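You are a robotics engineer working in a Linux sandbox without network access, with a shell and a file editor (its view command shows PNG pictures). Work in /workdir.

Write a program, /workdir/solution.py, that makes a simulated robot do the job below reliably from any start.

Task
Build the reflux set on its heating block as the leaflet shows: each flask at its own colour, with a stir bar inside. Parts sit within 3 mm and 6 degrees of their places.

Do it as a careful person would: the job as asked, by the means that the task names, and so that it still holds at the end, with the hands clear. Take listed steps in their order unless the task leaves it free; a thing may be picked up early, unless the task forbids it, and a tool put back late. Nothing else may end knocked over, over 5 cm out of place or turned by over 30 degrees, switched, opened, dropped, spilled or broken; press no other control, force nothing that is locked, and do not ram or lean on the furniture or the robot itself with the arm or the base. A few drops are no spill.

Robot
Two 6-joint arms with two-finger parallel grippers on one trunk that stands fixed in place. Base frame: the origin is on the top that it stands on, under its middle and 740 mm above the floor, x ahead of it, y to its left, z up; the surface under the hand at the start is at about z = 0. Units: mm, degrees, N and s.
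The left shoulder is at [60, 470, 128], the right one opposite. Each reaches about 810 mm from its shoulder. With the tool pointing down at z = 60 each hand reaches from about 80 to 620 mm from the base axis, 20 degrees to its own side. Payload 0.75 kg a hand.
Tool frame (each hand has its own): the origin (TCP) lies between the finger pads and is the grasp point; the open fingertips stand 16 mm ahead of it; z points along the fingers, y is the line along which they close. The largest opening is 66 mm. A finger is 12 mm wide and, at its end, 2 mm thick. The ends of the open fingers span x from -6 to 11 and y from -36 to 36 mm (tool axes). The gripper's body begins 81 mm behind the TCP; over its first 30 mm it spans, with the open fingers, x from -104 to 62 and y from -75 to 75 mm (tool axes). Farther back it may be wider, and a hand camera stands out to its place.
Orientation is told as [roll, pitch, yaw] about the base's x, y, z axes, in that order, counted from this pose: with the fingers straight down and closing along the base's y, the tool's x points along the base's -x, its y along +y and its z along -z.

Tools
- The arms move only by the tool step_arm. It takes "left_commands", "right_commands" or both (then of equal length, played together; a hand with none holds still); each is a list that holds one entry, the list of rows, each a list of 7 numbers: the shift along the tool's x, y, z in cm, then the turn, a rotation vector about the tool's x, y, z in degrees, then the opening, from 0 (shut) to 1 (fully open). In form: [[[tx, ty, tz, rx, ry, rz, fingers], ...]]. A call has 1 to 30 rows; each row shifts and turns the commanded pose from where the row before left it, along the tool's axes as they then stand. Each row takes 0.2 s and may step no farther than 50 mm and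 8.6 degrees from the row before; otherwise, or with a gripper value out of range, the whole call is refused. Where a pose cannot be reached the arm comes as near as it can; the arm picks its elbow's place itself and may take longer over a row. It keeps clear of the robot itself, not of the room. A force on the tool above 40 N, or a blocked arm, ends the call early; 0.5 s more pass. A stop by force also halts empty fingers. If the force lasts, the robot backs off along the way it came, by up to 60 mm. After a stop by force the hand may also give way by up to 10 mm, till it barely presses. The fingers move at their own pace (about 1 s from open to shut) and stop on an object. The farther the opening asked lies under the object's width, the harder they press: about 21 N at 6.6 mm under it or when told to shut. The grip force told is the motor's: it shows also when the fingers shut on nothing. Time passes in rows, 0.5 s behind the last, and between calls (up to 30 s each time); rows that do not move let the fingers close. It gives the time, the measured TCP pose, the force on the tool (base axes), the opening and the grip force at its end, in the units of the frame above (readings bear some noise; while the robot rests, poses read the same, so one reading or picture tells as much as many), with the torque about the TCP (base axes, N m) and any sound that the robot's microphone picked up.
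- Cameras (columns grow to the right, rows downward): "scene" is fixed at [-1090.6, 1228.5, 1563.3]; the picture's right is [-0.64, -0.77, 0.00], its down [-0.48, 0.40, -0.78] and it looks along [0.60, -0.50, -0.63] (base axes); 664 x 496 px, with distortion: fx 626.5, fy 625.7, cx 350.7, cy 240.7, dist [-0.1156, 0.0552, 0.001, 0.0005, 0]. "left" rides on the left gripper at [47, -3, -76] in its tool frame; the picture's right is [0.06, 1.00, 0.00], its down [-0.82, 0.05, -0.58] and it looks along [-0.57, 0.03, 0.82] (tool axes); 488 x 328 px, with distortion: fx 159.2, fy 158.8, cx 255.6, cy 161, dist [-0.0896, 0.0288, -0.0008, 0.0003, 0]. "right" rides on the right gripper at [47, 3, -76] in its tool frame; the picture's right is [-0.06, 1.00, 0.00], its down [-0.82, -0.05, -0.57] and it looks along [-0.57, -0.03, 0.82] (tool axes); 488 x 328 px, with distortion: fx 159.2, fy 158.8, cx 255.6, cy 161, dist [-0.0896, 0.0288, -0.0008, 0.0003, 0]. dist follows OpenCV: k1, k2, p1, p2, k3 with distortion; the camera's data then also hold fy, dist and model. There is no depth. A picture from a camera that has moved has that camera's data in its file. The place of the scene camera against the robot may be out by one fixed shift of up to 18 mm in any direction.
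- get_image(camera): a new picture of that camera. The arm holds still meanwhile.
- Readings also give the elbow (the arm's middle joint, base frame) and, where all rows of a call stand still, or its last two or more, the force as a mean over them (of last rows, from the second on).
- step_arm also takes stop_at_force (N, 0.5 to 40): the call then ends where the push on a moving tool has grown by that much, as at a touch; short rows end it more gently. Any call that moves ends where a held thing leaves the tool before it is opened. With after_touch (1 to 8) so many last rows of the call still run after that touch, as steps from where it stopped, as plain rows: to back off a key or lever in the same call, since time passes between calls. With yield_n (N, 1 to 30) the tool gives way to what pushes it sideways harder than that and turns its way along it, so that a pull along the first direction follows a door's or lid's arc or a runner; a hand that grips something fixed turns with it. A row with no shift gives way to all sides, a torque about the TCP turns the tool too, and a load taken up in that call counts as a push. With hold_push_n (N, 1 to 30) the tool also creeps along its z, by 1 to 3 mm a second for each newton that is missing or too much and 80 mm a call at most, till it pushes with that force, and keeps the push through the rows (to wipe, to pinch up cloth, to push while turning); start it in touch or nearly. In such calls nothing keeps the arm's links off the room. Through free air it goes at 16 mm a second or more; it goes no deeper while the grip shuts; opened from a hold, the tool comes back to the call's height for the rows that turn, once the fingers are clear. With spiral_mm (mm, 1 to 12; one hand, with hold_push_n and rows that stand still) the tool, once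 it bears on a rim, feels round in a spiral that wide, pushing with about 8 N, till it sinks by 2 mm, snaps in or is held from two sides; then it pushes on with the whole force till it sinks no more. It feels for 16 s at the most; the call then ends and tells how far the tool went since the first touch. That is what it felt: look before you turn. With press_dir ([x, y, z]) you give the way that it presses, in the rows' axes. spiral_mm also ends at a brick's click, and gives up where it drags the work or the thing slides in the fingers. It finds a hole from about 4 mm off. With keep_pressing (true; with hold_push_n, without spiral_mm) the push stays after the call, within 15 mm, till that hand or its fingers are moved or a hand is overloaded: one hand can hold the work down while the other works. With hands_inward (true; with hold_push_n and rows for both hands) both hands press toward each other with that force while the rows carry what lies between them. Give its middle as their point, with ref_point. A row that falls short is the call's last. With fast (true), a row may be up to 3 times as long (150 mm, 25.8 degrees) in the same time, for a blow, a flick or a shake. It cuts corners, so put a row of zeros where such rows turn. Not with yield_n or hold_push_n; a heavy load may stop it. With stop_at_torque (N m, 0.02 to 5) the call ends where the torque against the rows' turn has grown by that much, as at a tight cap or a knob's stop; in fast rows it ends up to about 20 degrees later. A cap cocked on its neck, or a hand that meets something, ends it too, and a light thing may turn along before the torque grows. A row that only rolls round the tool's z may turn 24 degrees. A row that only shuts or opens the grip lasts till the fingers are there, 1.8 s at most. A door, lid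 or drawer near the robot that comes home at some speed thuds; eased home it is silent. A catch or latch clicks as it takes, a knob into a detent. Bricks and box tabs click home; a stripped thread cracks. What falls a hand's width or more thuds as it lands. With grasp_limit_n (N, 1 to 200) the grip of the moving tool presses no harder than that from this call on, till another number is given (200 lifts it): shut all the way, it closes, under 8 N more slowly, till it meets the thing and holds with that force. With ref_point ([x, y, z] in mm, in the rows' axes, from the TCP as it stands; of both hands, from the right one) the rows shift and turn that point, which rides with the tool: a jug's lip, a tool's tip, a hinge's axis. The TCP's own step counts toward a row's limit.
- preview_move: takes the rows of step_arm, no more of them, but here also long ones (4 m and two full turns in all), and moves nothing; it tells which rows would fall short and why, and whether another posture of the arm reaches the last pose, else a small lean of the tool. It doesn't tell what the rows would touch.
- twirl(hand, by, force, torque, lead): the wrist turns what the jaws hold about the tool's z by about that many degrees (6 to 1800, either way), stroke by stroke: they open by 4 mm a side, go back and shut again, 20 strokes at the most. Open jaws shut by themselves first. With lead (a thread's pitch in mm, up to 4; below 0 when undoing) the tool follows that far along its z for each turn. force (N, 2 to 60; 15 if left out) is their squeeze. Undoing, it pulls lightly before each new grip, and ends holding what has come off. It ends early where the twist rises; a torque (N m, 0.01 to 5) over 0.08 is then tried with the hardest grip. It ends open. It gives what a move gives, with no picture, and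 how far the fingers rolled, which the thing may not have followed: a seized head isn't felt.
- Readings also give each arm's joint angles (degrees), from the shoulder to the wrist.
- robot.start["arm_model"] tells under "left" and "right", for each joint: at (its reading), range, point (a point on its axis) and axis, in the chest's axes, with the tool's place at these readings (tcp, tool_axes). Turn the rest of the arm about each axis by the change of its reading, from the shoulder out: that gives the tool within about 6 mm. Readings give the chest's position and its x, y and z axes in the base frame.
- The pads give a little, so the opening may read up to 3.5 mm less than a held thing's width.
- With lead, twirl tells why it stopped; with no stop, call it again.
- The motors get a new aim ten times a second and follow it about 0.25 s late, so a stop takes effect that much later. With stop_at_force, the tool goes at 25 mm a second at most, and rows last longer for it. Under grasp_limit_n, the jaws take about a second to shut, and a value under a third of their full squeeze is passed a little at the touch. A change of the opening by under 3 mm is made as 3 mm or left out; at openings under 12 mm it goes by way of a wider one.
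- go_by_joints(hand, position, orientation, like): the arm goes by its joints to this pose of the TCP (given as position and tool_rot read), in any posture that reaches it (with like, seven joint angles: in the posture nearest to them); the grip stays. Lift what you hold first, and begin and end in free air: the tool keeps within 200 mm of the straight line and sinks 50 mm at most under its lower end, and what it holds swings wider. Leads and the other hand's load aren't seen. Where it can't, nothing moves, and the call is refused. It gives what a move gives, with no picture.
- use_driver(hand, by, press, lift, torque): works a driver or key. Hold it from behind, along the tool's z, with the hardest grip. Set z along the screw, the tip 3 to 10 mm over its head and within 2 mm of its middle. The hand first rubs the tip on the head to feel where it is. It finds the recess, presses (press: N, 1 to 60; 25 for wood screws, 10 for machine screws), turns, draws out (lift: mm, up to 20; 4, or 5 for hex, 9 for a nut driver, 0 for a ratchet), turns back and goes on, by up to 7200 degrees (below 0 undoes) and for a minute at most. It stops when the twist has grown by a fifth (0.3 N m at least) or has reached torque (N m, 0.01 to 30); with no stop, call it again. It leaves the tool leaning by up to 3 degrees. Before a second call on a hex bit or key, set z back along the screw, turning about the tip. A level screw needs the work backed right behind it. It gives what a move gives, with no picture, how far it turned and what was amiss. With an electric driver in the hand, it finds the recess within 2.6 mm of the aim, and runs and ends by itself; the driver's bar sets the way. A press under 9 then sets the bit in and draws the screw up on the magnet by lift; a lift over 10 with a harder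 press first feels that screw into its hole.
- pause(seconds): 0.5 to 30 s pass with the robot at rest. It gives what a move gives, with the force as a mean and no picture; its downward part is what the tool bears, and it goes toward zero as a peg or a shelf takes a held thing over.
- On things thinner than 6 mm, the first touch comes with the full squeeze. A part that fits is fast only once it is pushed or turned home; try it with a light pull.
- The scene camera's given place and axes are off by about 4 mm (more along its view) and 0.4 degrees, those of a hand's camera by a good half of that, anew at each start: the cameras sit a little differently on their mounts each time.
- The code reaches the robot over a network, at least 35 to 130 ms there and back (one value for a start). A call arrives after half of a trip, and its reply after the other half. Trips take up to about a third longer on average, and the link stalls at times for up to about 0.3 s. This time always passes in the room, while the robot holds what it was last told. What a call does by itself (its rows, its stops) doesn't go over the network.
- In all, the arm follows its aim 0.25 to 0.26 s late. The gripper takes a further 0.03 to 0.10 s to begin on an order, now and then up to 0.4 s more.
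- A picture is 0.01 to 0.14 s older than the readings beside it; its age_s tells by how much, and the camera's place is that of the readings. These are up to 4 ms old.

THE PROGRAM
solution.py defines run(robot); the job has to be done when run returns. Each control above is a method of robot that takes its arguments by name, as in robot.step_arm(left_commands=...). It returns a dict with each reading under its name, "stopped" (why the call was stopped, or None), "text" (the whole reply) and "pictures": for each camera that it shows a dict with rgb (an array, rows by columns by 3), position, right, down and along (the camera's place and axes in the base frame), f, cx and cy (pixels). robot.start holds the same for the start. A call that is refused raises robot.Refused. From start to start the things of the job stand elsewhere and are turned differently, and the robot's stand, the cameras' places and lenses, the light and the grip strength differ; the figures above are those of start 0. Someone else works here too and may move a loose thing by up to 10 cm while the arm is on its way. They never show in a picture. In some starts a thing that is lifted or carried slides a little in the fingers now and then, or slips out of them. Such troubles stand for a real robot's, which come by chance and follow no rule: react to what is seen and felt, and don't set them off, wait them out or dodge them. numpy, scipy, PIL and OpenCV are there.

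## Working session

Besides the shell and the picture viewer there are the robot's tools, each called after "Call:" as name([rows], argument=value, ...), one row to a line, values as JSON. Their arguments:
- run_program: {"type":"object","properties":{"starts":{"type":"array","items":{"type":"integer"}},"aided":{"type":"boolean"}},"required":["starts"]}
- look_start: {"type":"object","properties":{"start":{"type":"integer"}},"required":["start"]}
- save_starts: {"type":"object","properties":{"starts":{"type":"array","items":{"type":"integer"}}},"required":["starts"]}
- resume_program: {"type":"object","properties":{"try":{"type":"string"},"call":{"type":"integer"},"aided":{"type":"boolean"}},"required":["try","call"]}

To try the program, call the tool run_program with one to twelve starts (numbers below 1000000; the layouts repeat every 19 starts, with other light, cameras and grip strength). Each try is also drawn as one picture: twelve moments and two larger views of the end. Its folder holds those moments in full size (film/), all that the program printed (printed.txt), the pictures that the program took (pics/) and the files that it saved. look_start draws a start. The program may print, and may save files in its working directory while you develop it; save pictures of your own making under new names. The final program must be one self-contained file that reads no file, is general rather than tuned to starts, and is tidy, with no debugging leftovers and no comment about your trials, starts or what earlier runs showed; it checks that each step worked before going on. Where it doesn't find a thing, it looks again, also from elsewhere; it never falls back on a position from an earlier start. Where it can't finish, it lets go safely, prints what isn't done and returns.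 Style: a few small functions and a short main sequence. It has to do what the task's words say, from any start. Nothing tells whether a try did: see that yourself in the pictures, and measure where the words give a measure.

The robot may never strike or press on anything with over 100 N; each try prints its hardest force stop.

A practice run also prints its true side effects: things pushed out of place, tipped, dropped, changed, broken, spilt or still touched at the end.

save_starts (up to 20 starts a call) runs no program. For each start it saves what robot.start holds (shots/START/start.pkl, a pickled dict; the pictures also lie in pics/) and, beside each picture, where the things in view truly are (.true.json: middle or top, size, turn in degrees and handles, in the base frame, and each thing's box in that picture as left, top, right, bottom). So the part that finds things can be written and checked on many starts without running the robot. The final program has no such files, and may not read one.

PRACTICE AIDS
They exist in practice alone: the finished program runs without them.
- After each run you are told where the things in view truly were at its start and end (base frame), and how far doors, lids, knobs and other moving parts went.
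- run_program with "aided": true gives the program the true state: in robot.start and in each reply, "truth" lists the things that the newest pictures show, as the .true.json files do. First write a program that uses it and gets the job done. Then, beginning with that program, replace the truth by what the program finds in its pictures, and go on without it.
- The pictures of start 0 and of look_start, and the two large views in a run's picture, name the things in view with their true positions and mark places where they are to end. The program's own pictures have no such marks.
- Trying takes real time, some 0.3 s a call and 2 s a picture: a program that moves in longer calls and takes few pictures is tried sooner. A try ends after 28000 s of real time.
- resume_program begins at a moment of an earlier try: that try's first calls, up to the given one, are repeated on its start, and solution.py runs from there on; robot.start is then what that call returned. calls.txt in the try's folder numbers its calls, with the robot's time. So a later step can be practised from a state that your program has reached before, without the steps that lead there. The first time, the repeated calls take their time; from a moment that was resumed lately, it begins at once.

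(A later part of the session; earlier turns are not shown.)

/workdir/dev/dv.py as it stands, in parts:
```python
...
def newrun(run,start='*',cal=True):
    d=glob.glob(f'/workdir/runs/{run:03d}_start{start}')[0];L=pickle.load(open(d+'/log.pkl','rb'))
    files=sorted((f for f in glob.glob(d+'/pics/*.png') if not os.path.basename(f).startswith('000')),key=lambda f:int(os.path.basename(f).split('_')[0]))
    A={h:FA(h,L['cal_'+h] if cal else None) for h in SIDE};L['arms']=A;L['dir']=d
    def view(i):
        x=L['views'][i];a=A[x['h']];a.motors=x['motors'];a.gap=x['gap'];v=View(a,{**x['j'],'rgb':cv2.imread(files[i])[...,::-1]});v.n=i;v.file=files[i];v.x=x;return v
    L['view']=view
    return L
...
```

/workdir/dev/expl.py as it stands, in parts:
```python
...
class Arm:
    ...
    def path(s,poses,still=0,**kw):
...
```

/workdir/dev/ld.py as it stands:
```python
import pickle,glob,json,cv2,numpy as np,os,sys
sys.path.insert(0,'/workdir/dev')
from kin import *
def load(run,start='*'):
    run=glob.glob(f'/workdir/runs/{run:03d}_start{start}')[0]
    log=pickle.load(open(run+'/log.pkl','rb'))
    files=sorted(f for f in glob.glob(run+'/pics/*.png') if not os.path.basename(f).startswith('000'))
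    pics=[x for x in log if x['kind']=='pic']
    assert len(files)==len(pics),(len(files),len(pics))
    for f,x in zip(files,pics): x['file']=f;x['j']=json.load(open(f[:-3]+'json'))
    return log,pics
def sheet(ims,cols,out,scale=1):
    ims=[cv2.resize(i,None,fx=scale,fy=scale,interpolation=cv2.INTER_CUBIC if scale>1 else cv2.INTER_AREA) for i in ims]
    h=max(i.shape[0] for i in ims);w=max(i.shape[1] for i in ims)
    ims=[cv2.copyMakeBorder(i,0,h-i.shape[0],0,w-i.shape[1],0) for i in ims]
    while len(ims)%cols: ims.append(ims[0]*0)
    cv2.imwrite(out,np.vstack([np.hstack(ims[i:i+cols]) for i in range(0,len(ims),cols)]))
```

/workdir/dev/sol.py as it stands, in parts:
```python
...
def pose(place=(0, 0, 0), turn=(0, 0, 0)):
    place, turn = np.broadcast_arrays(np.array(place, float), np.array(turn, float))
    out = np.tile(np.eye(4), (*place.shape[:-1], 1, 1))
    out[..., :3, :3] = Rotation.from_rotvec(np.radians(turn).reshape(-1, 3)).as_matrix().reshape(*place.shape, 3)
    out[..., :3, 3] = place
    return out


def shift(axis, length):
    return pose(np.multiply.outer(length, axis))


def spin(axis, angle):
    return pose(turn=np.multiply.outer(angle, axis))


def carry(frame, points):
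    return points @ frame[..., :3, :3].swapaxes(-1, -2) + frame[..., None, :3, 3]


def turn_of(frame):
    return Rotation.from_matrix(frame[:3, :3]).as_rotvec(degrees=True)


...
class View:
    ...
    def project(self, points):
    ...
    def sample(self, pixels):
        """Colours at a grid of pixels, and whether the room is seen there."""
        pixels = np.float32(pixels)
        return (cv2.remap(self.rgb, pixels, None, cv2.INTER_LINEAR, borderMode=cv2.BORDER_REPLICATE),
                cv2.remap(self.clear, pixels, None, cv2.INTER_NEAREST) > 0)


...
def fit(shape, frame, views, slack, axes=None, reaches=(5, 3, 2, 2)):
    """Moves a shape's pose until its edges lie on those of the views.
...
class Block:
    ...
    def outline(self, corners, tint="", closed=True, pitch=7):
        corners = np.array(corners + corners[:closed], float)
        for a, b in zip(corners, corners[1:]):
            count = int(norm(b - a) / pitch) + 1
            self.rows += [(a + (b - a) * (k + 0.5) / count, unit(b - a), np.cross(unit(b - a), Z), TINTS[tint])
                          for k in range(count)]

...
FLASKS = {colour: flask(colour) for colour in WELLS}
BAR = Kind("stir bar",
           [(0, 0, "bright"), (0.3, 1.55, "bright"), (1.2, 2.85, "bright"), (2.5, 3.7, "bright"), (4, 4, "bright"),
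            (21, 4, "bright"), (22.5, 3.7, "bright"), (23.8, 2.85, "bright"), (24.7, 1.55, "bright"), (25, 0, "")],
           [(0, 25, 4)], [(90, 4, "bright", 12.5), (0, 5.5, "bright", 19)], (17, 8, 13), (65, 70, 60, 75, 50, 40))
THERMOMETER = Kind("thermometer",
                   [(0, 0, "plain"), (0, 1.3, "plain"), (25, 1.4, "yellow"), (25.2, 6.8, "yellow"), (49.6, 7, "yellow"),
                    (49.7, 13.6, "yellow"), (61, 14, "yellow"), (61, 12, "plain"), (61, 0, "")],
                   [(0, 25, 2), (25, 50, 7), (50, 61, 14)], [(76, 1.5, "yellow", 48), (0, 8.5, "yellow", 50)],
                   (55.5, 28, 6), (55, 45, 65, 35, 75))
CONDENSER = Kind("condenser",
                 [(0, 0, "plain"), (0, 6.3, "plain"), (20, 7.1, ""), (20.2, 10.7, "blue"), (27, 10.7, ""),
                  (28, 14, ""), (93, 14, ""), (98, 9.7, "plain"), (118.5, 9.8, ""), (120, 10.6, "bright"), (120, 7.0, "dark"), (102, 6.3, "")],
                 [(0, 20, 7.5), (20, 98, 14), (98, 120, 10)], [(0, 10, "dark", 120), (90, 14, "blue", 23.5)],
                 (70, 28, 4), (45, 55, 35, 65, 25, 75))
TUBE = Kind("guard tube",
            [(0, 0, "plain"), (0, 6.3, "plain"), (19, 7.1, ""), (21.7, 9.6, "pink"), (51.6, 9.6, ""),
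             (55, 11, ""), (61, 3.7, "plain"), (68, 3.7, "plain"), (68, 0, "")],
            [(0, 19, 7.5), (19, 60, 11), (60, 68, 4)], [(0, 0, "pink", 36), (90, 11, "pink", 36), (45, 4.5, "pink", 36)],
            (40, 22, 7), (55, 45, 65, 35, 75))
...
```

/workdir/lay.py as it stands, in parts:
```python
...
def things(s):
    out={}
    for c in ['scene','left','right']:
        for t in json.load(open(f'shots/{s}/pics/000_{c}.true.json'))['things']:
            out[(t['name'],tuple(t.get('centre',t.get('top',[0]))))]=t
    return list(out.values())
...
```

Call:
run_program(starts=[200,201,202,203,204,205,206,207,208], aided=true)

```text
start 200: the program ran to its end; ended at 265 s after 219 calls; force stops 0; side effects: none; picture: runs/011_start200/film.png
truly, at the start (base frame, mm): red-banded flask middle [336.0, 317.0, 34.0], turned 175.0 degrees; short stir bar middle [166.0, 190.0, 4.0], turned -47.0 degrees; air condenser middle [369.0, -263.0, 70.0], turned -65.0 degrees; guard tube middle [410.0, 79.0, 34.0], turned -55.0 degrees; blue-banded flask middle [538.0, 321.0, 34.0], turned -145.0 degrees; short stir bar middle [184.0, 314.0, 4.0], turned 37.0 degrees; air condenser middle [392.0, -312.0, 70.0], turned -65.0 degrees; guard tube middle [400.0, -58.0, 34.0], turned -11.0 degrees; green-banded flask middle [505.0, 192.0, 34.0], turned -170.0 degrees; short stir bar middle [419.0, 125.0, 4.0], turned 93.0 degrees; air condenser middle [415.0, -362.0, 70.0], turned -65.0 degrees; guard tube middle [67.0, -259.0, 34.0], turned -5.0 degrees; dial thermometer middle [98.0, -115.0, 9.0], turned 2.0 degrees; stir bar stand middle [258.0, 250.0, 7.0], turned -90.0 degrees; guard tube stand middle [140.0, -175.0, 17.0], turned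 -120.0 degrees; condenser stand middle [392.0, -312.0, 15.0], turned -65.0 degrees
truly, at the end (base frame, mm): red-banded flask middle [336.0, 317.0, 34.0], turned 175.0 degrees; short stir bar middle [166.0, 190.0, 4.0], turned -47.0 degrees; air condenser middle [369.0, -263.0, 70.0], turned -65.0 degrees; guard tube middle [410.0, 79.0, 34.0], turned -55.0 degrees; blue-banded flask middle [538.0, 321.0, 34.0], turned -145.0 degrees; short stir bar middle [184.0, 314.0, 4.0], turned 37.0 degrees; air condenser middle [392.0, -312.0, 70.0], turned -65.0 degrees; guard tube middle [400.0, -58.0, 34.0], turned -11.0 degrees; green-banded flask middle [505.0, 192.0, 34.0], turned -170.0 degrees; air condenser middle [415.0, -362.0, 70.0], turned -65.0 degrees; guard tube middle [67.0, -259.0, 34.0], turned -5.0 degrees; dial thermometer middle [98.0, -115.0, 9.0], turned 2.0 degrees; guard tube stand middle [140.0, -175.0, 17.0], turned -120.0 degrees; stir bar stand middle [258.0, 250.0, 7.0], turned -90.0 degrees; condenser stand middle [392.0, -312.0, 15.0], turned -65.0 degrees

start 201: the program ran to its end; ended at 238 s after 203 calls; force stops 0; side effects: none; picture: runs/011_start201/film.png
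truly, at the start (base frame, mm): red-banded flask middle [479.0, 283.0, 34.0], turned -118.0 degrees; short stir bar middle [146.0, 282.0, 4.0], turned -85.0 degrees; air condenser middle [374.0, -104.0, 70.0], turned -102.0 degrees; guard tube middle [451.0, 43.0, 34.0], turned 114.0 degrees; blue-banded flask middle [265.0, 486.0, 34.0], turned -55.0 degrees; short stir bar middle [75.0, 272.0, 4.0], turned -16.0 degrees; air condenser middle [362.0, -157.0, 70.0], turned -102.0 degrees; guard tube middle [105.0, -70.0, 11.0], turned 96.0 degrees; green-banded flask middle [407.0, 239.0, 34.0], turned 91.0 degrees; short stir bar middle [186.0, 238.0, 4.0], turned 118.0 degrees; air condenser middle [351.0, -211.0, 70.0], turned -102.0 degrees; guard tube middle [272.0, -307.0, 34.0], turned -23.0 degrees; dial thermometer middle [454.0, -215.0, 8.0], turned 7.0 degrees; condenser stand middle [362.0, -157.0, 15.0], turned -102.0 degrees; stir bar stand middle [258.0, 350.0, 7.0], turned -90.0 degrees; guard tube stand middle [168.0, -148.0, 17.0], turned -99.0 degrees
truly, at the end (base frame, mm): red-banded flask middle [479.0, 283.0, 34.0], turned -118.0 degrees; short stir bar middle [146.0, 282.0, 4.0], turned -85.0 degrees; air condenser middle [374.0, -104.0, 70.0], turned -102.0 degrees; guard tube middle [451.0, 43.0, 34.0], turned 114.0 degrees; blue-banded flask middle [265.0, 486.0, 34.0], turned -55.0 degrees; short stir bar middle [75.0, 272.0, 4.0], turned -16.0 degrees; air condenser middle [362.0, -157.0, 70.0], turned -102.0 degrees; guard tube middle [105.0, -70.0, 11.0], turned 96.0 degrees; green-banded flask middle [407.0, 239.0, 34.0], turned 91.0 degrees; short stir bar middle [186.0, 238.0, 4.0], turned 118.0 degrees; air condenser middle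 [351.0, -211.0, 70.0], turned -102.0 degrees; guard tube middle [272.0, -307.0, 34.0], turned -23.0 degrees; dial thermometer middle [454.0, -215.0, 8.0], turned 7.0 degrees; guard tube stand middle [168.0, -148.0, 17.0], turned -99.0 degrees; stir bar stand middle [258.0, 350.0, 7.0], turned -90.0 degrees; condenser stand middle [362.0, -157.0, 15.0], turned -102.0 degrees

start 202: the program ran to its end; ended at 233 s after 196 calls; force stops 0; side effects: none; picture: runs/011_start202/film.png
truly, at the start (base frame, mm): red-banded flask middle [347.0, 339.0, 34.0], turned -97.0 degrees; short stir bar middle [402.0, 435.0, 4.0], turned 117.0 degrees; air condenser middle [393.0, -113.0, 70.0], turned -94.0 degrees; guard tube middle [426.0, -39.0, 34.0], turned -98.0 degrees; blue-banded flask middle [308.0, 513.0, 34.0], turned -42.0 degrees; air condenser middle [389.0, -167.0, 70.0], turned -94.0 degrees; guard tube middle [315.0, -193.0, 34.0], turned 25.0 degrees; green-banded flask middle [426.0, 205.0, 34.0], turned -25.0 degrees; air condenser middle [385.0, -222.0, 70.0], turned -94.0 degrees; guard tube middle [461.0, -144.0, 34.0], turned -62.0 degrees; dial thermometer middle [212.0, -291.0, 39.0], turned 163.0 degrees; condenser stand middle [389.0, -167.0, 15.0], turned -94.0 degrees; guard tube stand middle [163.0, -207.0, 17.0], turned -62.0 degrees; stir bar stand middle [258.0, 350.0, 7.0], turned -90.0 degrees; reflux leaflet middle [606.0, 224.0, 133.0], turned -99.0 degrees
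truly, at the end (base frame, mm): red-banded flask middle [347.0, 339.0, 34.0], turned -97.0 degrees; short stir bar middle [402.0, 435.0, 4.0], turned 117.0 degrees; air condenser middle [393.0, -113.0, 70.0], turned -94.0 degrees; guard tube middle [426.0, -39.0, 34.0], turned -98.0 degrees; blue-banded flask middle [308.0, 513.0, 34.0], turned -42.0 degrees; air condenser middle [389.0, -167.0, 70.0], turned -94.0 degrees; guard tube middle [315.0, -193.0, 34.0], turned 25.0 degrees; green-banded flask middle [426.0, 205.0, 34.0], turned -25.0 degrees; short stir bar middle [99.0, 207.0, 4.0], turned 42.0 degrees; air condenser middle [385.0, -222.0, 70.0], turned -94.0 degrees; guard tube middle [461.0, -144.0, 34.0], turned -62.0 degrees; dial thermometer middle [212.0, -291.0, 39.0], turned 163.0 degrees; guard tube stand middle [163.0, -207.0, 17.0], turned -62.0 degrees; stir bar stand middle [258.0, 350.0, 7.0], turned -90.0 degrees; condenser stand middle [389.0, -167.0, 15.0], turned -94.0 degrees; reflux leaflet middle [606.0, 224.0, 133.0], turned -99.0 degrees

start 203: the program ran to its end; ended at 232 s after 197 calls; force stops 0; side effects: none; picture: runs/011_start203/film.png
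truly, at the start (base frame, mm): red-banded flask middle [338.0, 257.0, 34.0], turned 3.0 degrees; short stir bar middle [381.0, 318.0, 4.0], turned -4.0 degrees; air condenser middle [313.0, -190.0, 70.0], turned -79.0 degrees; guard tube middle [376.0, 15.0, 11.0], turned 88.0 degrees; blue-banded flask middle [317.0, 460.0, 34.0], turned 88.0 degrees; short stir bar middle [304.0, 297.0, 4.0], turned -100.0 degrees; air condenser middle [323.0, -244.0, 70.0], turned -79.0 degrees; guard tube middle [335.0, -90.0, 34.0], turned 175.0 degrees; green-banded flask middle [383.0, 135.0, 34.0], turned -115.0 degrees; short stir bar middle [150.0, 152.0, 4.0], turned 162.0 degrees; air condenser middle [334.0, -298.0, 70.0], turned -79.0 degrees; guard tube middle [419.0, -263.0, 34.0], turned -117.0 degrees; dial thermometer middle [61.0, -270.0, 9.0], turned -138.0 degrees; condenser stand middle [323.0, -244.0, 15.0], turned -79.0 degrees; stir bar stand middle [208.0, 300.0, 7.0], turned -90.0 degrees; guard tube stand middle [99.0, -233.0, 17.0], turned -60.0 degrees
truly, at the end (base frame, mm): red-banded flask middle [338.0, 257.0, 34.0], turned 3.0 degrees; short stir bar middle [381.0, 318.0, 4.0], turned -4.0 degrees; air condenser middle [313.0, -190.0, 70.0], turned -79.0 degrees; guard tube middle [376.0, 15.0, 11.0], turned 88.0 degrees; blue-banded flask middle [317.0, 460.0, 34.0], turned 88.0 degrees; short stir bar middle [304.0, 297.0, 4.0], turned -100.0 degrees; air condenser middle [323.0, -244.0, 70.0], turned -79.0 degrees; guard tube middle [335.0, -90.0, 34.0], turned 175.0 degrees; green-banded flask middle [383.0, 135.0, 34.0], turned -115.0 degrees; short stir bar middle [150.0, 152.0, 4.0], turned 162.0 degrees; air condenser middle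 [334.0, -298.0, 70.0], turned -79.0 degrees; guard tube middle [419.0, -263.0, 34.0], turned -117.0 degrees; dial thermometer middle [61.0, -270.0, 9.0], turned -138.0 degrees; guard tube stand middle [99.0, -233.0, 17.0], turned -60.0 degrees; condenser stand middle [323.0, -244.0, 15.0], turned -79.0 degrees; stir bar stand middle [208.0, 300.0, 7.0], turned -90.0 degrees

start 204: the program ran to its end; ended at 221 s after 195 calls; force stops 0; side effects: none; picture: runs/011_start204/film.png
truly, at the start (base frame, mm): red-banded flask middle [375.0, 334.0, 34.0], turned 1.0 degrees; short stir bar middle [305.0, 288.0, 4.0], turned -176.0 degrees; air condenser middle [310.0, -179.0, 70.0], turned -94.0 degrees; guard tube middle [403.0, -265.0, 34.0], turned -91.0 degrees; blue-banded flask middle [427.0, 466.0, 34.0], turned 127.0 degrees; short stir bar middle [364.0, 288.0, 4.0], turned 63.0 degrees; air condenser middle [306.0, -234.0, 70.0], turned -94.0 degrees; guard tube middle [112.0, -322.0, 34.0], turned -94.0 degrees; green-banded flask middle [363.0, 217.0, 34.0], turned -1.0 degrees; short stir bar middle [384.0, 155.0, 4.0], turned -159.0 degrees; air condenser middle [303.0, -289.0, 70.0], turned -94.0 degrees; guard tube middle [387.0, 3.0, 34.0], turned 54.0 degrees; dial thermometer middle [411.0, -219.0, 9.0], turned 171.0 degrees; condenser stand middle [306.0, -234.0, 15.0], turned -94.0 degrees; stir bar stand middle [208.0, 300.0, 7.0], turned -90.0 degrees; reflux leaflet middle [571.0, 16.0, 133.0], turned -89.0 degrees
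truly, at the end (base frame, mm): red-banded flask middle [375.0, 334.0, 34.0], turned 1.0 degrees; short stir bar middle [305.0, 288.0, 4.0], turned -176.0 degrees; air condenser middle [310.0, -179.0, 70.0], turned -94.0 degrees; guard tube middle [403.0, -265.0, 34.0], turned -91.0 degrees; blue-banded flask middle [427.0, 466.0, 34.0], turned 127.0 degrees; short stir bar middle [364.0, 288.0, 4.0], turned 63.0 degrees; air condenser middle [306.0, -234.0, 70.0], turned -94.0 degrees; guard tube middle [112.0, -322.0, 34.0], turned -94.0 degrees; green-banded flask middle [363.0, 217.0, 34.0], turned -1.0 degrees; short stir bar middle [384.0, 155.0, 4.0], turned -159.0 degrees; air condenser middle [303.0, -289.0, 70.0], turned -94.0 degrees; guard tube middle [387.0, 3.0, 34.0], turned 54.0 degrees; dial thermometer middle [411.0, -219.0, 9.0], turned 171.0 degrees; guard tube stand middle [170.0, -249.0, 17.0], turned -105.0 degrees; condenser stand middle [306.0, -234.0, 15.0], turned -94.0 degrees; stir bar stand middle [208.0, 300.0, 7.0], turned -90.0 degrees

start 205: the program ran to its end; ended at 257 s after 207 calls; force stops 0; side effects: none; picture: runs/011_start205/film.png
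truly, at the start (base frame, mm): red-banded flask middle [349.0, 300.0, 34.0], turned -126.0 degrees; short stir bar middle [180.0, 371.0, 18.0], turned -63.0 degrees; air condenser middle [344.0, -172.0, 70.0], turned -94.0 degrees; guard tube middle [272.0, -174.0, 34.0], turned 130.0 degrees; blue-banded flask middle [374.0, 402.0, 34.0], turned -171.0 degrees; short stir bar middle [291.0, 237.0, 4.0], turned -43.0 degrees; air condenser middle [340.0, -227.0, 70.0], turned -94.0 degrees; guard tube middle [268.0, -221.0, 11.0], turned -90.0 degrees; green-banded flask middle [385.0, 82.0, 34.0], turned 94.0 degrees; short stir bar middle [138.0, 110.0, 4.0], turned -70.0 degrees; air condenser middle [336.0, -282.0, 70.0], turned -94.0 degrees; guard tube middle [353.0, -86.0, 34.0], turned 16.0 degrees; dial thermometer middle [141.0, -268.0, 9.0], turned -18.0 degrees; reflux leaflet middle [542.0, 118.0, 133.0], turned -87.0 degrees; condenser stand middle [340.0, -227.0, 15.0], turned -94.0 degrees; guard tube stand middle [218.0, -240.0, 17.0], turned -90.0 degrees
truly, at the end (base frame, mm): red-banded flask middle [349.0, 300.0, 34.0], turned -126.0 degrees; short stir bar middle [180.0, 371.0, 18.0], turned -63.0 degrees; air condenser middle [344.0, -172.0, 70.0], turned -94.0 degrees; guard tube middle [272.0, -174.0, 34.0], turned 130.0 degrees; blue-banded flask middle [374.0, 402.0, 34.0], turned -171.0 degrees; short stir bar middle [291.0, 237.0, 4.0], turned -43.0 degrees; air condenser middle [340.0, -227.0, 70.0], turned -94.0 degrees; guard tube middle [268.0, -221.0, 11.0], turned -90.0 degrees; green-banded flask middle [385.0, 82.0, 34.0], turned 94.0 degrees; short stir bar middle [138.0, 110.0, 4.0], turned -70.0 degrees; air condenser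 middle [336.0, -282.0, 70.0], turned -94.0 degrees; guard tube middle [353.0, -86.0, 34.0], turned 16.0 degrees; dial thermometer middle [141.0, -268.0, 9.0], turned -18.0 degrees; guard tube stand middle [218.0, -240.0, 17.0], turned -90.0 degrees; condenser stand middle [340.0, -227.0, 15.0], turned -94.0 degrees; stir bar stand middle [198.0, 335.0, 7.0], turned -63.0 degrees

start 206: the program ran to its end; ended at 259 s after 207 calls; force stops 0; side effects: none; picture: runs/011_start206/film.png
truly, at the start (base frame, mm): red-banded flask middle [336.0, 388.0, 34.0], turned -66.0 degrees; short stir bar middle [121.0, 267.0, 4.0], turned -170.0 degrees; air condenser middle [453.0, -74.0, 70.0], turned -93.0 degrees; guard tube middle [281.0, -189.0, 11.0], turned -130.0 degrees; blue-banded flask middle [325.0, 461.0, 34.0], turned -156.0 degrees; short stir bar middle [121.0, 320.0, 4.0], turned 47.0 degrees; air condenser middle [450.0, -129.0, 70.0], turned -93.0 degrees; guard tube middle [413.0, -323.0, 34.0], turned -65.0 degrees; green-banded flask middle [439.0, 179.0, 34.0], turned -67.0 degrees; short stir bar middle [275.0, 246.0, 4.0], turned -51.0 degrees; air condenser middle [448.0, -184.0, 70.0], turned -93.0 degrees; guard tube middle [453.0, -290.0, 34.0], turned 8.0 degrees; dial thermometer middle [37.0, -270.0, 9.0], turned 88.0 degrees; condenser stand middle [450.0, -129.0, 15.0], turned -93.0 degrees; stir bar stand middle [258.0, 350.0, 7.0], turned -90.0 degrees; guard tube stand middle [168.0, -208.0, 17.0], turned -124.0 degrees
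truly, at the end (base frame, mm): red-banded flask middle [336.0, 388.0, 34.0], turned -66.0 degrees; short stir bar middle [121.0, 267.0, 4.0], turned -170.0 degrees; air condenser middle [453.0, -74.0, 70.0], turned -93.0 degrees; guard tube middle [281.0, -189.0, 11.0], turned -130.0 degrees; blue-banded flask middle [325.0, 461.0, 34.0], turned -156.0 degrees; short stir bar middle [121.0, 320.0, 4.0], turned 47.0 degrees; air condenser middle [450.0, -129.0, 70.0], turned -93.0 degrees; guard tube middle [413.0, -323.0, 34.0], turned -65.0 degrees; green-banded flask middle [439.0, 179.0, 34.0], turned -67.0 degrees; short stir bar middle [275.0, 246.0, 4.0], turned -51.0 degrees; air condenser middle [448.0, -184.0, 70.0], turned -93.0 degrees; guard tube middle [453.0, -290.0, 34.0], turned 8.0 degrees; dial thermometer middle [37.0, -270.0, 9.0], turned 88.0 degrees; guard tube stand middle [168.0, -208.0, 17.0], turned -124.0 degrees; stir bar stand middle [258.0, 350.0, 7.0], turned -90.0 degrees; condenser stand middle [450.0, -129.0, 15.0], turned -93.0 degrees

start 207: the program ran to its end; ended at 281 s after 230 calls; force stops 0; side effects: none; picture: runs/011_start207/film.png
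truly, at the start (base frame, mm): red-banded flask middle [348.0, 269.0, 34.0], turned 63.0 degrees; short stir bar middle [169.0, 366.0, 18.0], turned -95.0 degrees; air condenser middle [275.0, -209.0, 70.0], turned -91.0 degrees; guard tube middle [164.0, -124.0, 28.0], turned 131.0 degrees; blue-banded flask middle [302.0, 425.0, 34.0], turned 88.0 degrees; short stir bar middle [-15.0, 267.0, 4.0], turned 157.0 degrees; air condenser middle [274.0, -264.0, 70.0], turned -91.0 degrees; guard tube middle [287.0, -70.0, 34.0], turned -42.0 degrees; green-banded flask middle [321.0, 141.0, 34.0], turned 164.0 degrees; short stir bar middle [136.0, 212.0, 4.0], turned 111.0 degrees; air condenser middle [273.0, -319.0, 70.0], turned -91.0 degrees; guard tube middle [282.0, 13.0, 34.0], turned -114.0 degrees; dial thermometer middle [331.0, -75.0, 9.0], turned 136.0 degrees; condenser stand middle [274.0, -264.0, 15.0], turned -91.0 degrees; stir bar stand middle [166.0, 326.0, 7.0], turned -95.0 degrees; guard tube stand middle [168.0, -240.0, 17.0], turned -90.0 degrees
truly, at the end (base frame, mm): red-banded flask middle [348.0, 269.0, 34.0], turned 63.0 degrees; air condenser middle [275.0, -209.0, 70.0], turned -91.0 degrees; guard tube middle [164.0, -124.0, 28.0], turned 131.0 degrees; blue-banded flask middle [302.0, 425.0, 34.0], turned 88.0 degrees; short stir bar middle [-15.0, 267.0, 4.0], turned 157.0 degrees; air condenser middle [274.0, -264.0, 70.0], turned -91.0 degrees; guard tube middle [287.0, -70.0, 34.0], turned -42.0 degrees; green-banded flask middle [321.0, 141.0, 34.0], turned 164.0 degrees; short stir bar middle [136.0, 212.0, 4.0], turned 111.0 degrees; air condenser middle [273.0, -319.0, 70.0], turned -91.0 degrees; guard tube middle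 [282.0, 13.0, 34.0], turned -114.0 degrees; dial thermometer middle [331.0, -75.0, 9.0], turned 136.0 degrees; guard tube stand middle [168.0, -240.0, 17.0], turned -90.0 degrees; condenser stand middle [274.0, -264.0, 15.0], turned -91.0 degrees; stir bar stand middle [166.0, 326.0, 7.0], turned -95.0 degrees

start 208: the program ran to its end; ended at 232 s after 191 calls; force stops 0; side effects: none; picture: runs/011_start208/film.png
truly, at the start (base frame, mm): red-banded flask middle [426.0, 260.0, 34.0], turned 132.0 degrees; short stir bar middle [371.0, 323.0, 4.0], turned 99.0 degrees; air condenser middle [339.0, -197.0, 70.0], turned -69.0 degrees; guard tube middle [394.0, 120.0, 34.0], turned 137.0 degrees; blue-banded flask middle [457.0, 424.0, 34.0], turned -32.0 degrees; short stir bar middle [148.0, 196.0, 4.0], turned -99.0 degrees; air condenser middle [359.0, -249.0, 70.0], turned -69.0 degrees; guard tube middle [239.0, -354.0, 34.0], turned 125.0 degrees; green-banded flask middle [334.0, 235.0, 34.0], turned -48.0 degrees; short stir bar middle [284.0, 265.0, 4.0], turned -46.0 degrees; air condenser middle [378.0, -300.0, 70.0], turned -69.0 degrees; guard tube middle [397.0, -51.0, 34.0], turned 33.0 degrees; dial thermometer middle [330.0, -58.0, 9.0], turned 6.0 degrees; stir bar stand middle [208.0, 300.0, 7.0], turned -90.0 degrees; condenser stand middle [359.0, -249.0, 15.0], turned -69.0 degrees; reflux leaflet middle [611.0, -37.0, 133.0], turned -96.0 degrees
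truly, at the end (base frame, mm): red-banded flask middle [426.0, 260.0, 34.0], turned 132.0 degrees; short stir bar middle [371.0, 323.0, 4.0], turned 99.0 degrees; air condenser middle [339.0, -197.0, 70.0], turned -69.0 degrees; guard tube middle [394.0, 120.0, 34.0], turned 137.0 degrees; blue-banded flask middle [457.0, 424.0, 34.0], turned -32.0 degrees; short stir bar middle [148.0, 196.0, 4.0], turned -99.0 degrees; air condenser middle [359.0, -249.0, 70.0], turned -69.0 degrees; guard tube middle [239.0, -354.0, 34.0], turned 125.0 degrees; green-banded flask middle [334.0, 235.0, 34.0], turned -48.0 degrees; short stir bar middle [284.0, 265.0, 4.0], turned -46.0 degrees; air condenser middle [378.0, -300.0, 70.0], turned -69.0 degrees; guard tube middle [397.0, -51.0, 34.0], turned 33.0 degrees; dial thermometer middle [330.0, -58.0, 9.0], turned 6.0 degrees; guard tube stand middle [222.0, -257.0, 17.0], turned -104.0 degrees; condenser stand middle [359.0, -249.0, 15.0], turned -69.0 degrees; stir bar stand middle [208.0, 300.0, 7.0], turned -90.0 degrees
```

```bash
cd /workdir
cd dev; cat >> dv.py <<'E'
def layout(s):
    L=newrun(10 if s<10 else 11,190+s);L['V']=[L['view'](i) for i in range(len(L['views']))];return L
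E
cat > t2.py <<'E'
from dv import *
import sys;sys.path.insert(0,'/workdir');os.chdir('/workdir');import lay
T={};BL={}
for s in range(19):
    L=newrun(10 if s<10 else 11,190+s);out=[]
    for t in [t for v in L['views'] for t in v['truth'] or []]+lay.things(s):
        if not any(o['name']==t['name'] and norm(np.subtract(o['centre'],t['centre']))<4 for o in out): out.append({k:t[k] for k in('name','centre','size','yaw','tilt')})
    T[s]=out;print(s,len(out),len(L['views']),L['block'][:2,3],turn_of(L['block'])[2].round(2),[(t['centre'],t['yaw']) for t in out if 'leaf' in t['name']])
json.dump(T,open('/workdir/dev/truth.json','w'))
E
python3 t2.py; cat blocks.json
```

```text
0 17 62 [256.83  62.14] -0.25 [([568.0, 124.0, 133.0], -86.0)]
1 17 60 [209.97  64.1 ] 0.3 [([557.0, 55.0, 133.0], -90.0)]
2 17 63 [308.68 117.8 ] 0.86 [([665.0, 52.0, 133.0], -91.0)]
3 18 65 [308.79 107.46] -0.68 [([609.0, 42.0, 133.0], -87.0)]
4 18 62 [302.97 116.2 ] 0.09 [([644.0, 148.0, 133.0], -96.0)]
5 17 59 [310.2  112.23] -0.05 [([622.0, 42.0, 133.0], -89.0)]
6 17 62 [257.62  58.07] -0.59 [([529.0, 116.0, 133.0], -97.0)]
7 17 61 [306.69   9.87] -0.27 [([617.0, -29.0, 133.0], -90.0)]
8 17 67 [210.23  62.95] 0.1 [([546.0, 1.0, 133.0], -86.0)]
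9 17 63 [256.77  63.9 ] 0.25 [([607.0, 20.0, 133.0], -85.0)]
10 17 64 [314.03   8.49] -0.14 [([658.0, -92.0, 133.0], -88.0)]
11 17 62 [311.5  116.22] 0.22 [([633.0, 0.0, 133.0], -93.0)]
12 18 59 [312.77 112.13] -0.04 [([606.0, 224.0, 133.0], -99.0)]
13 17 59 [254.44  63.69] 0.29 [([623.0, 2.0, 133.0], -92.0)]
14 17 58 [259.82  64.37] 0.34 [([571.0, 16.0, 133.0], -89.0)]
15 17 63 [263.6   67.08] 0.82 [([542.0, 118.0, 133.0], -87.0)]
16 17 63 [313.54 114.21] 0.24 [([634.0, -2.0, 133.0], -95.0)]
17 17 69 [205.92  59.68] -0.56 [([556.0, 14.0, 133.0], -91.0)]
18 17 58 [258.27  63.06] 0.19 [([611.0, -37.0, 133.0], -96.0)]
{"0": [275.0, 68.0, 62.0], "1": [204.0, 73.0, 62.0], "2": [305.0, 114.0, 62.0], "3": [308.0, 102.0, 62.0], "4": [315.0, 90.0, 62.0], "5": [320.0, 100.0, 62.0], "6": [252.0, 56.0, 62.0], "7": [314.0, 17.0, 62.0], "8": [222.0, 72.0, 62.0], "9": [245.0, 79.0, 62.0], "10": [308.0, 19.0, 62.0], "11": [322.0, 103.0, 62.0], "12": [308.0, 97.0, 62.0], "13": [248.0, 47.0, 62.0], "14": [262.0, 75.0, 62.0], "15": [259.0, 75.0, 62.0], "16": [297.0, 129.0, 62.0], "17": [225.0, 62.0, 62.0], "18": [238.0, 61.0, 62.0]}
```

```bash
cd /workdir/dev; cat >> dv.py <<'E'
TRUTH=json.load(open('/workdir/dev/truth.json'))
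def true_things(s,block=None):
    "name, pose (middle; z axis = part axis) in the calibrated frame"
    M=np.eye(4)
    if block is not None: M=block@inv(pose((np.round((block[0,3]-8)/50)*50+8,np.round((block[1,3]-13)/50)*50+13,0)))
    out=[]
    for t in TRUTH[str(s%19)]:
        F=M@pose(t['centre'])@spin(Z,t['yaw']-90)@spin(Y,t['tilt'])
        if not any(n==t['name'] and norm(F[:3,3]-G[:3,3])<12 for n,G in out): out.append((t['name'],F))
    return out
def kind_of(n): return None if 'stand' in n or 'leaf' in n else FLASKS[n.split('-')[0]] if 'flask' in n else BAR if 'bar' in n else CONDENSER if 'cond' in n else TUBE if 'tube' in n else THERMOMETER
E
cat > t2.py <<'E'
from dv import *
def mos(L,h):
    x,y=np.meshgrid(np.arange(680,-100,-2.),np.arange(600,-500,-2.),indexing='ij');P=np.stack([x,y,0*x+h],-1);S=0;W=1e-9
    for v in L['V']:
        c,k=v.sample(v.project(P));d=v.camera[:3,3]-P;r=norm(d,axis=-1);w=k*(d[...,2]/r)**4*(200/r)**2;S=S+c.clip(0,2.2)*w[...,None];W=W+w
    return np.uint8((S/W[...,None]*115).clip(0,255))[...,::-1]
t=time.time()
sheet([mos(layout(s),8) for s in (6,8,13,15,17,7)],3,'/workdir/v/a.png');print(time.time()-t)
E
python3 t2.py
```

```text
21.125926733016968
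```

View /workdir/v/a.png

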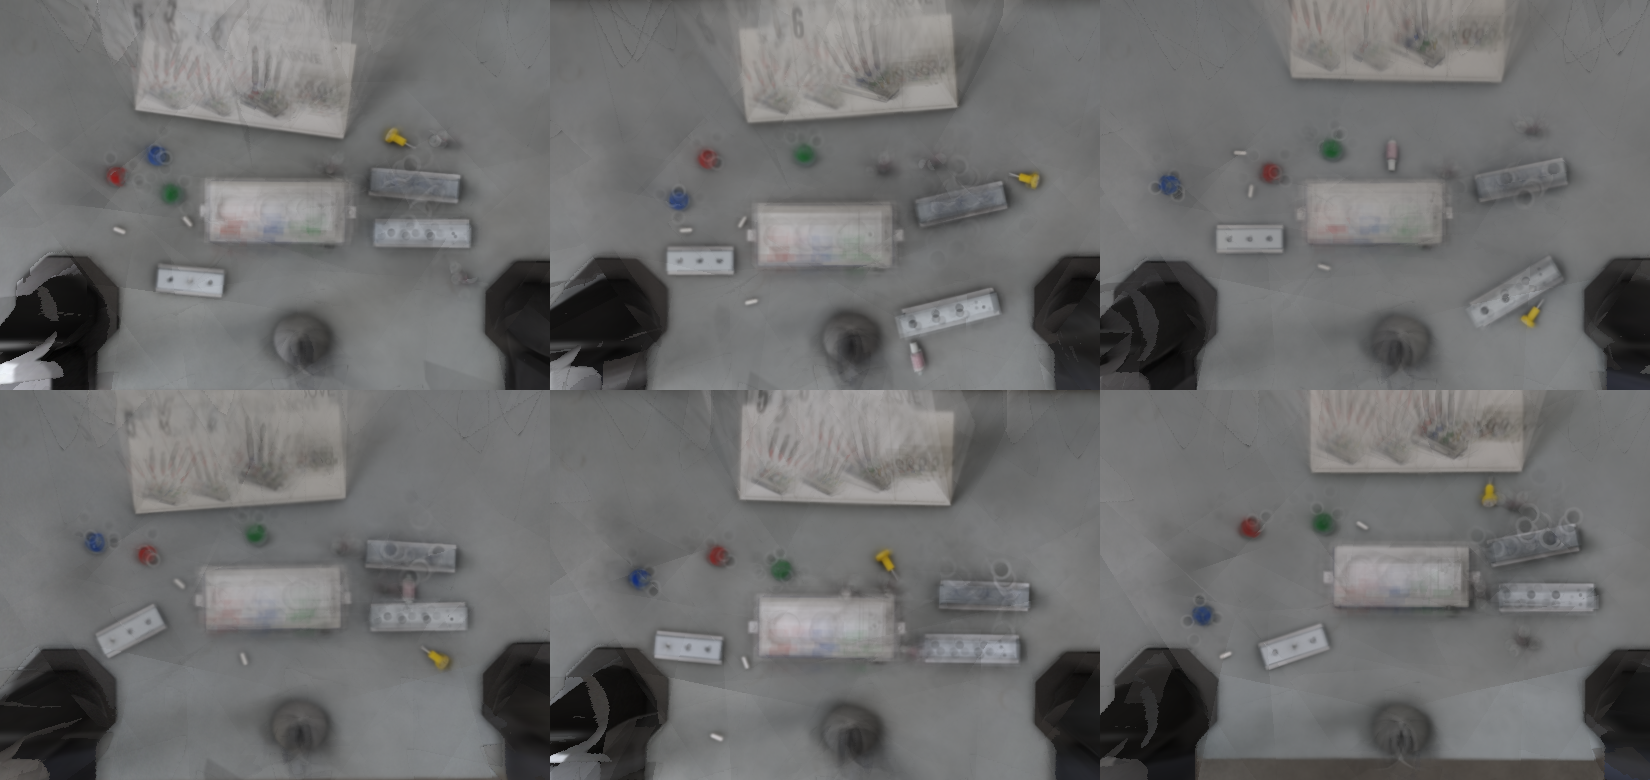

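```bash
cd /workdir/dev; cat > t2.py <<'E'
from dv import *
def mos(L,h,p):
    x,y=np.meshgrid(np.arange(560,-80,-2.),np.arange(200,-440,-2.),indexing='ij');P=np.float32(np.stack([x,y,0*x+h],-1));S=0;W=1e-9
    for v in L['V']:
        c,k=v.sample(v.project(P));d=v.camera[:3,3]-P;r=norm(d,axis=-1);w=k*(d[...,2]/r).clip(0)**p/(r+150)**2*1e5;S=S+c.clip(0,2.2)*w[...,None];W=W+w
    return S/W[...,None]
o=[];o2=[];o3=[]
for s in (3,6,15,17,16):
    L=layout(s);m=mos(L,36,0);o.append(np.uint8((m*115).clip(0,255))[...,::-1])
    r,g,b=np.moveaxis(m/m.mean(-1,keepdims=True),-1,0);p=np.float32(r-g+.5*(b-g));p=cv2.GaussianBlur(p,(0,0),2.5)-cv2.GaussianBlur(p,(0,0),9)
    o2.append(cv2.applyColorMap(np.uint8((p*2500+50).clip(0,255)),cv2.COLORMAP_JET));o3.append(np.uint8((mos(L,129,2)*115).clip(0,255))[...,::-1])
sheet(o+o2+o3,5,'/workdir/v/a.png')
E
python3 t2.py
```

```text
(no output)
```

View /workdir/v/a.png

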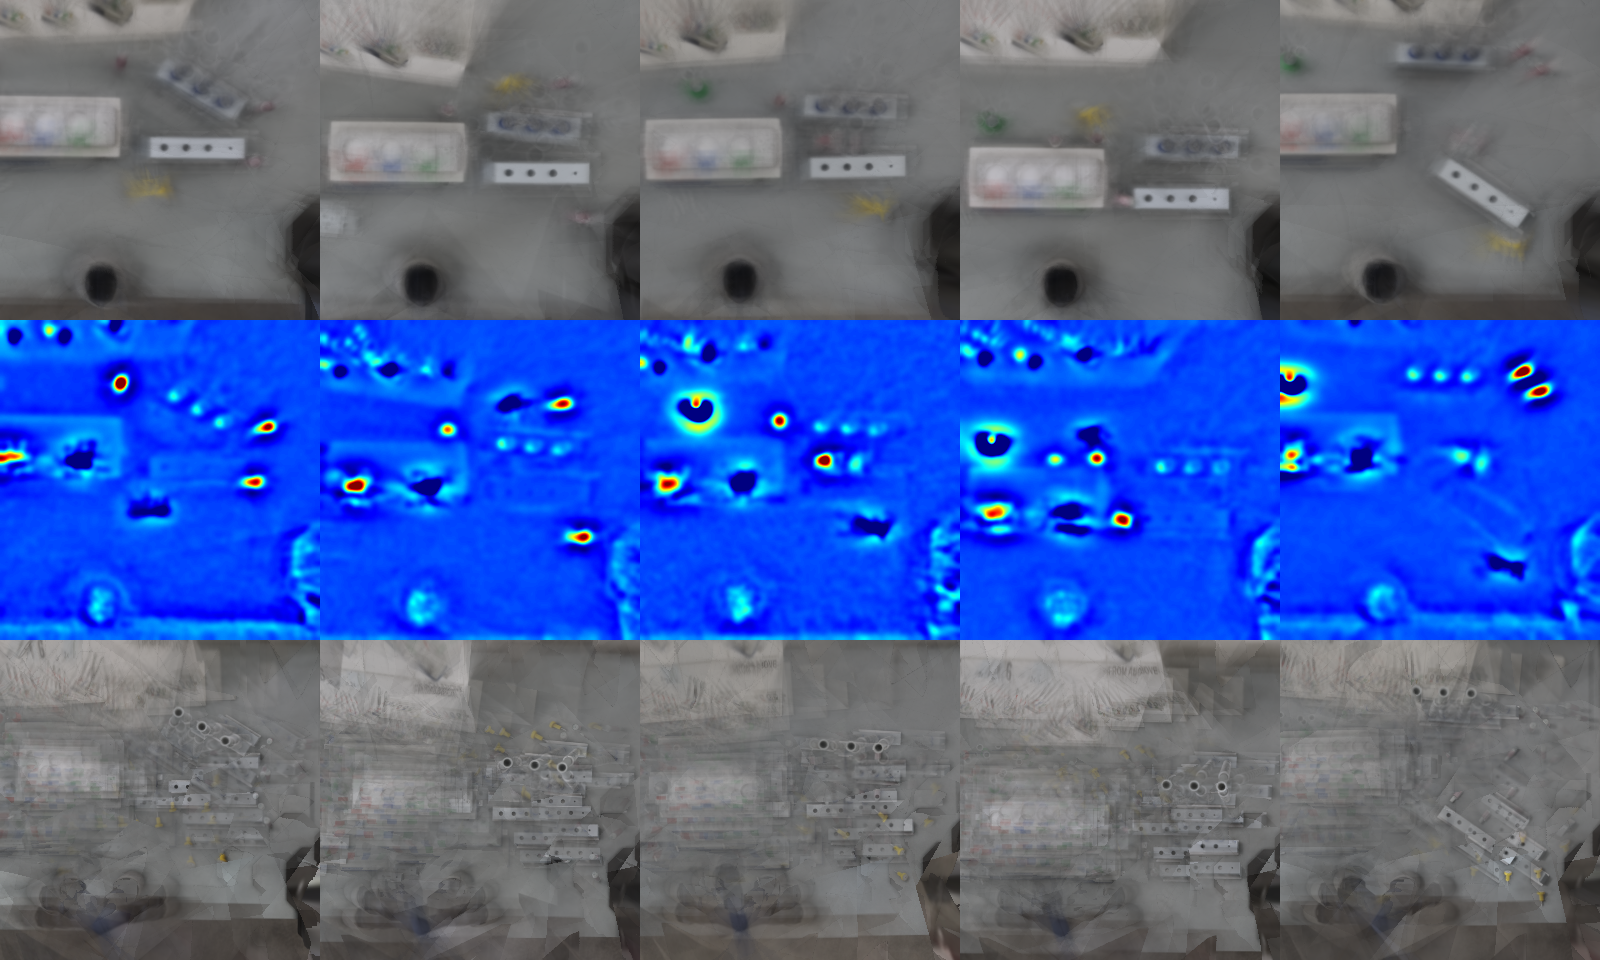

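```bash
cd /workdir/dev; cat > t2.py <<'E'
from dv import *
def rect(V,F,xs,ys,n=99):
    x,y=np.meshgrid(xs,ys,indexing='ij');P=carry(F,np.stack([x,y,0*x],-1).reshape(-1,3)).reshape(*x.shape,3);S=0;W=1e-9
    for v in V:
        c,k=v.sample(v.project(P));d=v.camera[:3,3]-P;r=norm(d,axis=-1);w=k*(d@F[:3,2]/r).clip(0)**2/r**3*1e7;S=S+c.clip(0,2.2)*w[...,None];W=W+w
    return np.uint8((S/W[...,None]*115).clip(0,255))[...,::-1]
L=layout(16);T=dict(true_things(16,L['block']));V=L['V']
o=[]
for n,h in(('guard tube stand',17),('stir bar stand',7),('condenser stand',15)):
    for dz in (h,4-h):
        im=rect(V,T[n]@shift(Z,dz)@spin(Z,0),np.arange(-40,40,.4),np.arange(-110,110,.4)).copy()
        for k in range(-100,101,10): cv2.line(im,(int((k+110)/.4),0),(int((k+110)/.4),8+8*(k%50==0)),(0,255,255))
        for k in range(-30,31,10): cv2.line(im,(0,int((k+40)/.4)),(10,int((k+40)/.4)),(0,255,255))
        o.append(im)
sheet(o,2,'/workdir/v/a.png')
class Sheet(Block):
    middle=np.array([140,0,0])
    def __init__(s,w,h): s.rows=[];s.outline([(0,-w,0),(h,-w,0),(h,w,0),(0,w,0)],'bright');s.rows=np.array(s.rows).swapaxes(0,1)
    def edges(s,eye): return s.rows
for s in (16,6,15):
  L=layout(s);F=dict(true_things(s,L['block']))['reflux leaflet'];F=pose(F[:3,3]*(1,1,0))@pose(turn=turn_of(F@spin(Z,180))*Z)
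  for h in (280,297):
    f,q=fit(Sheet(210,h),F@pose((-96,0,0),-63*Y),L['V'],(20,20,20,5,5,5),reaches=(9,7,5,3,2,2));g=inv(F)@f;print(s,h,q,g[:3,3],turn_of(g))
E
python3 t2.py
```

```text
16 280 0.684121263514946 [-97.02   1.24   4.29] [ -0.27 -60.07  -0.29]
16 297 0.7573914866848396 [-96.35   1.24   3.93] [ -0.15 -61.33  -0.23]
6 280 0.7723872622355205 [-96.1    1.1    3.45] [ -0.02 -60.4   -0.11]
6 297 0.8170221664575491 [-95.88   1.16   3.57] [  0.03 -61.1   -0.14]
15 280 0.7452478933960416 [-96.4   -0.33   3.98] [  0.3  -59.97   0.44]
15 297 0.7981366459627329 [-96.16  -0.4    4.02] [  0.3  -61.03   0.43]
```

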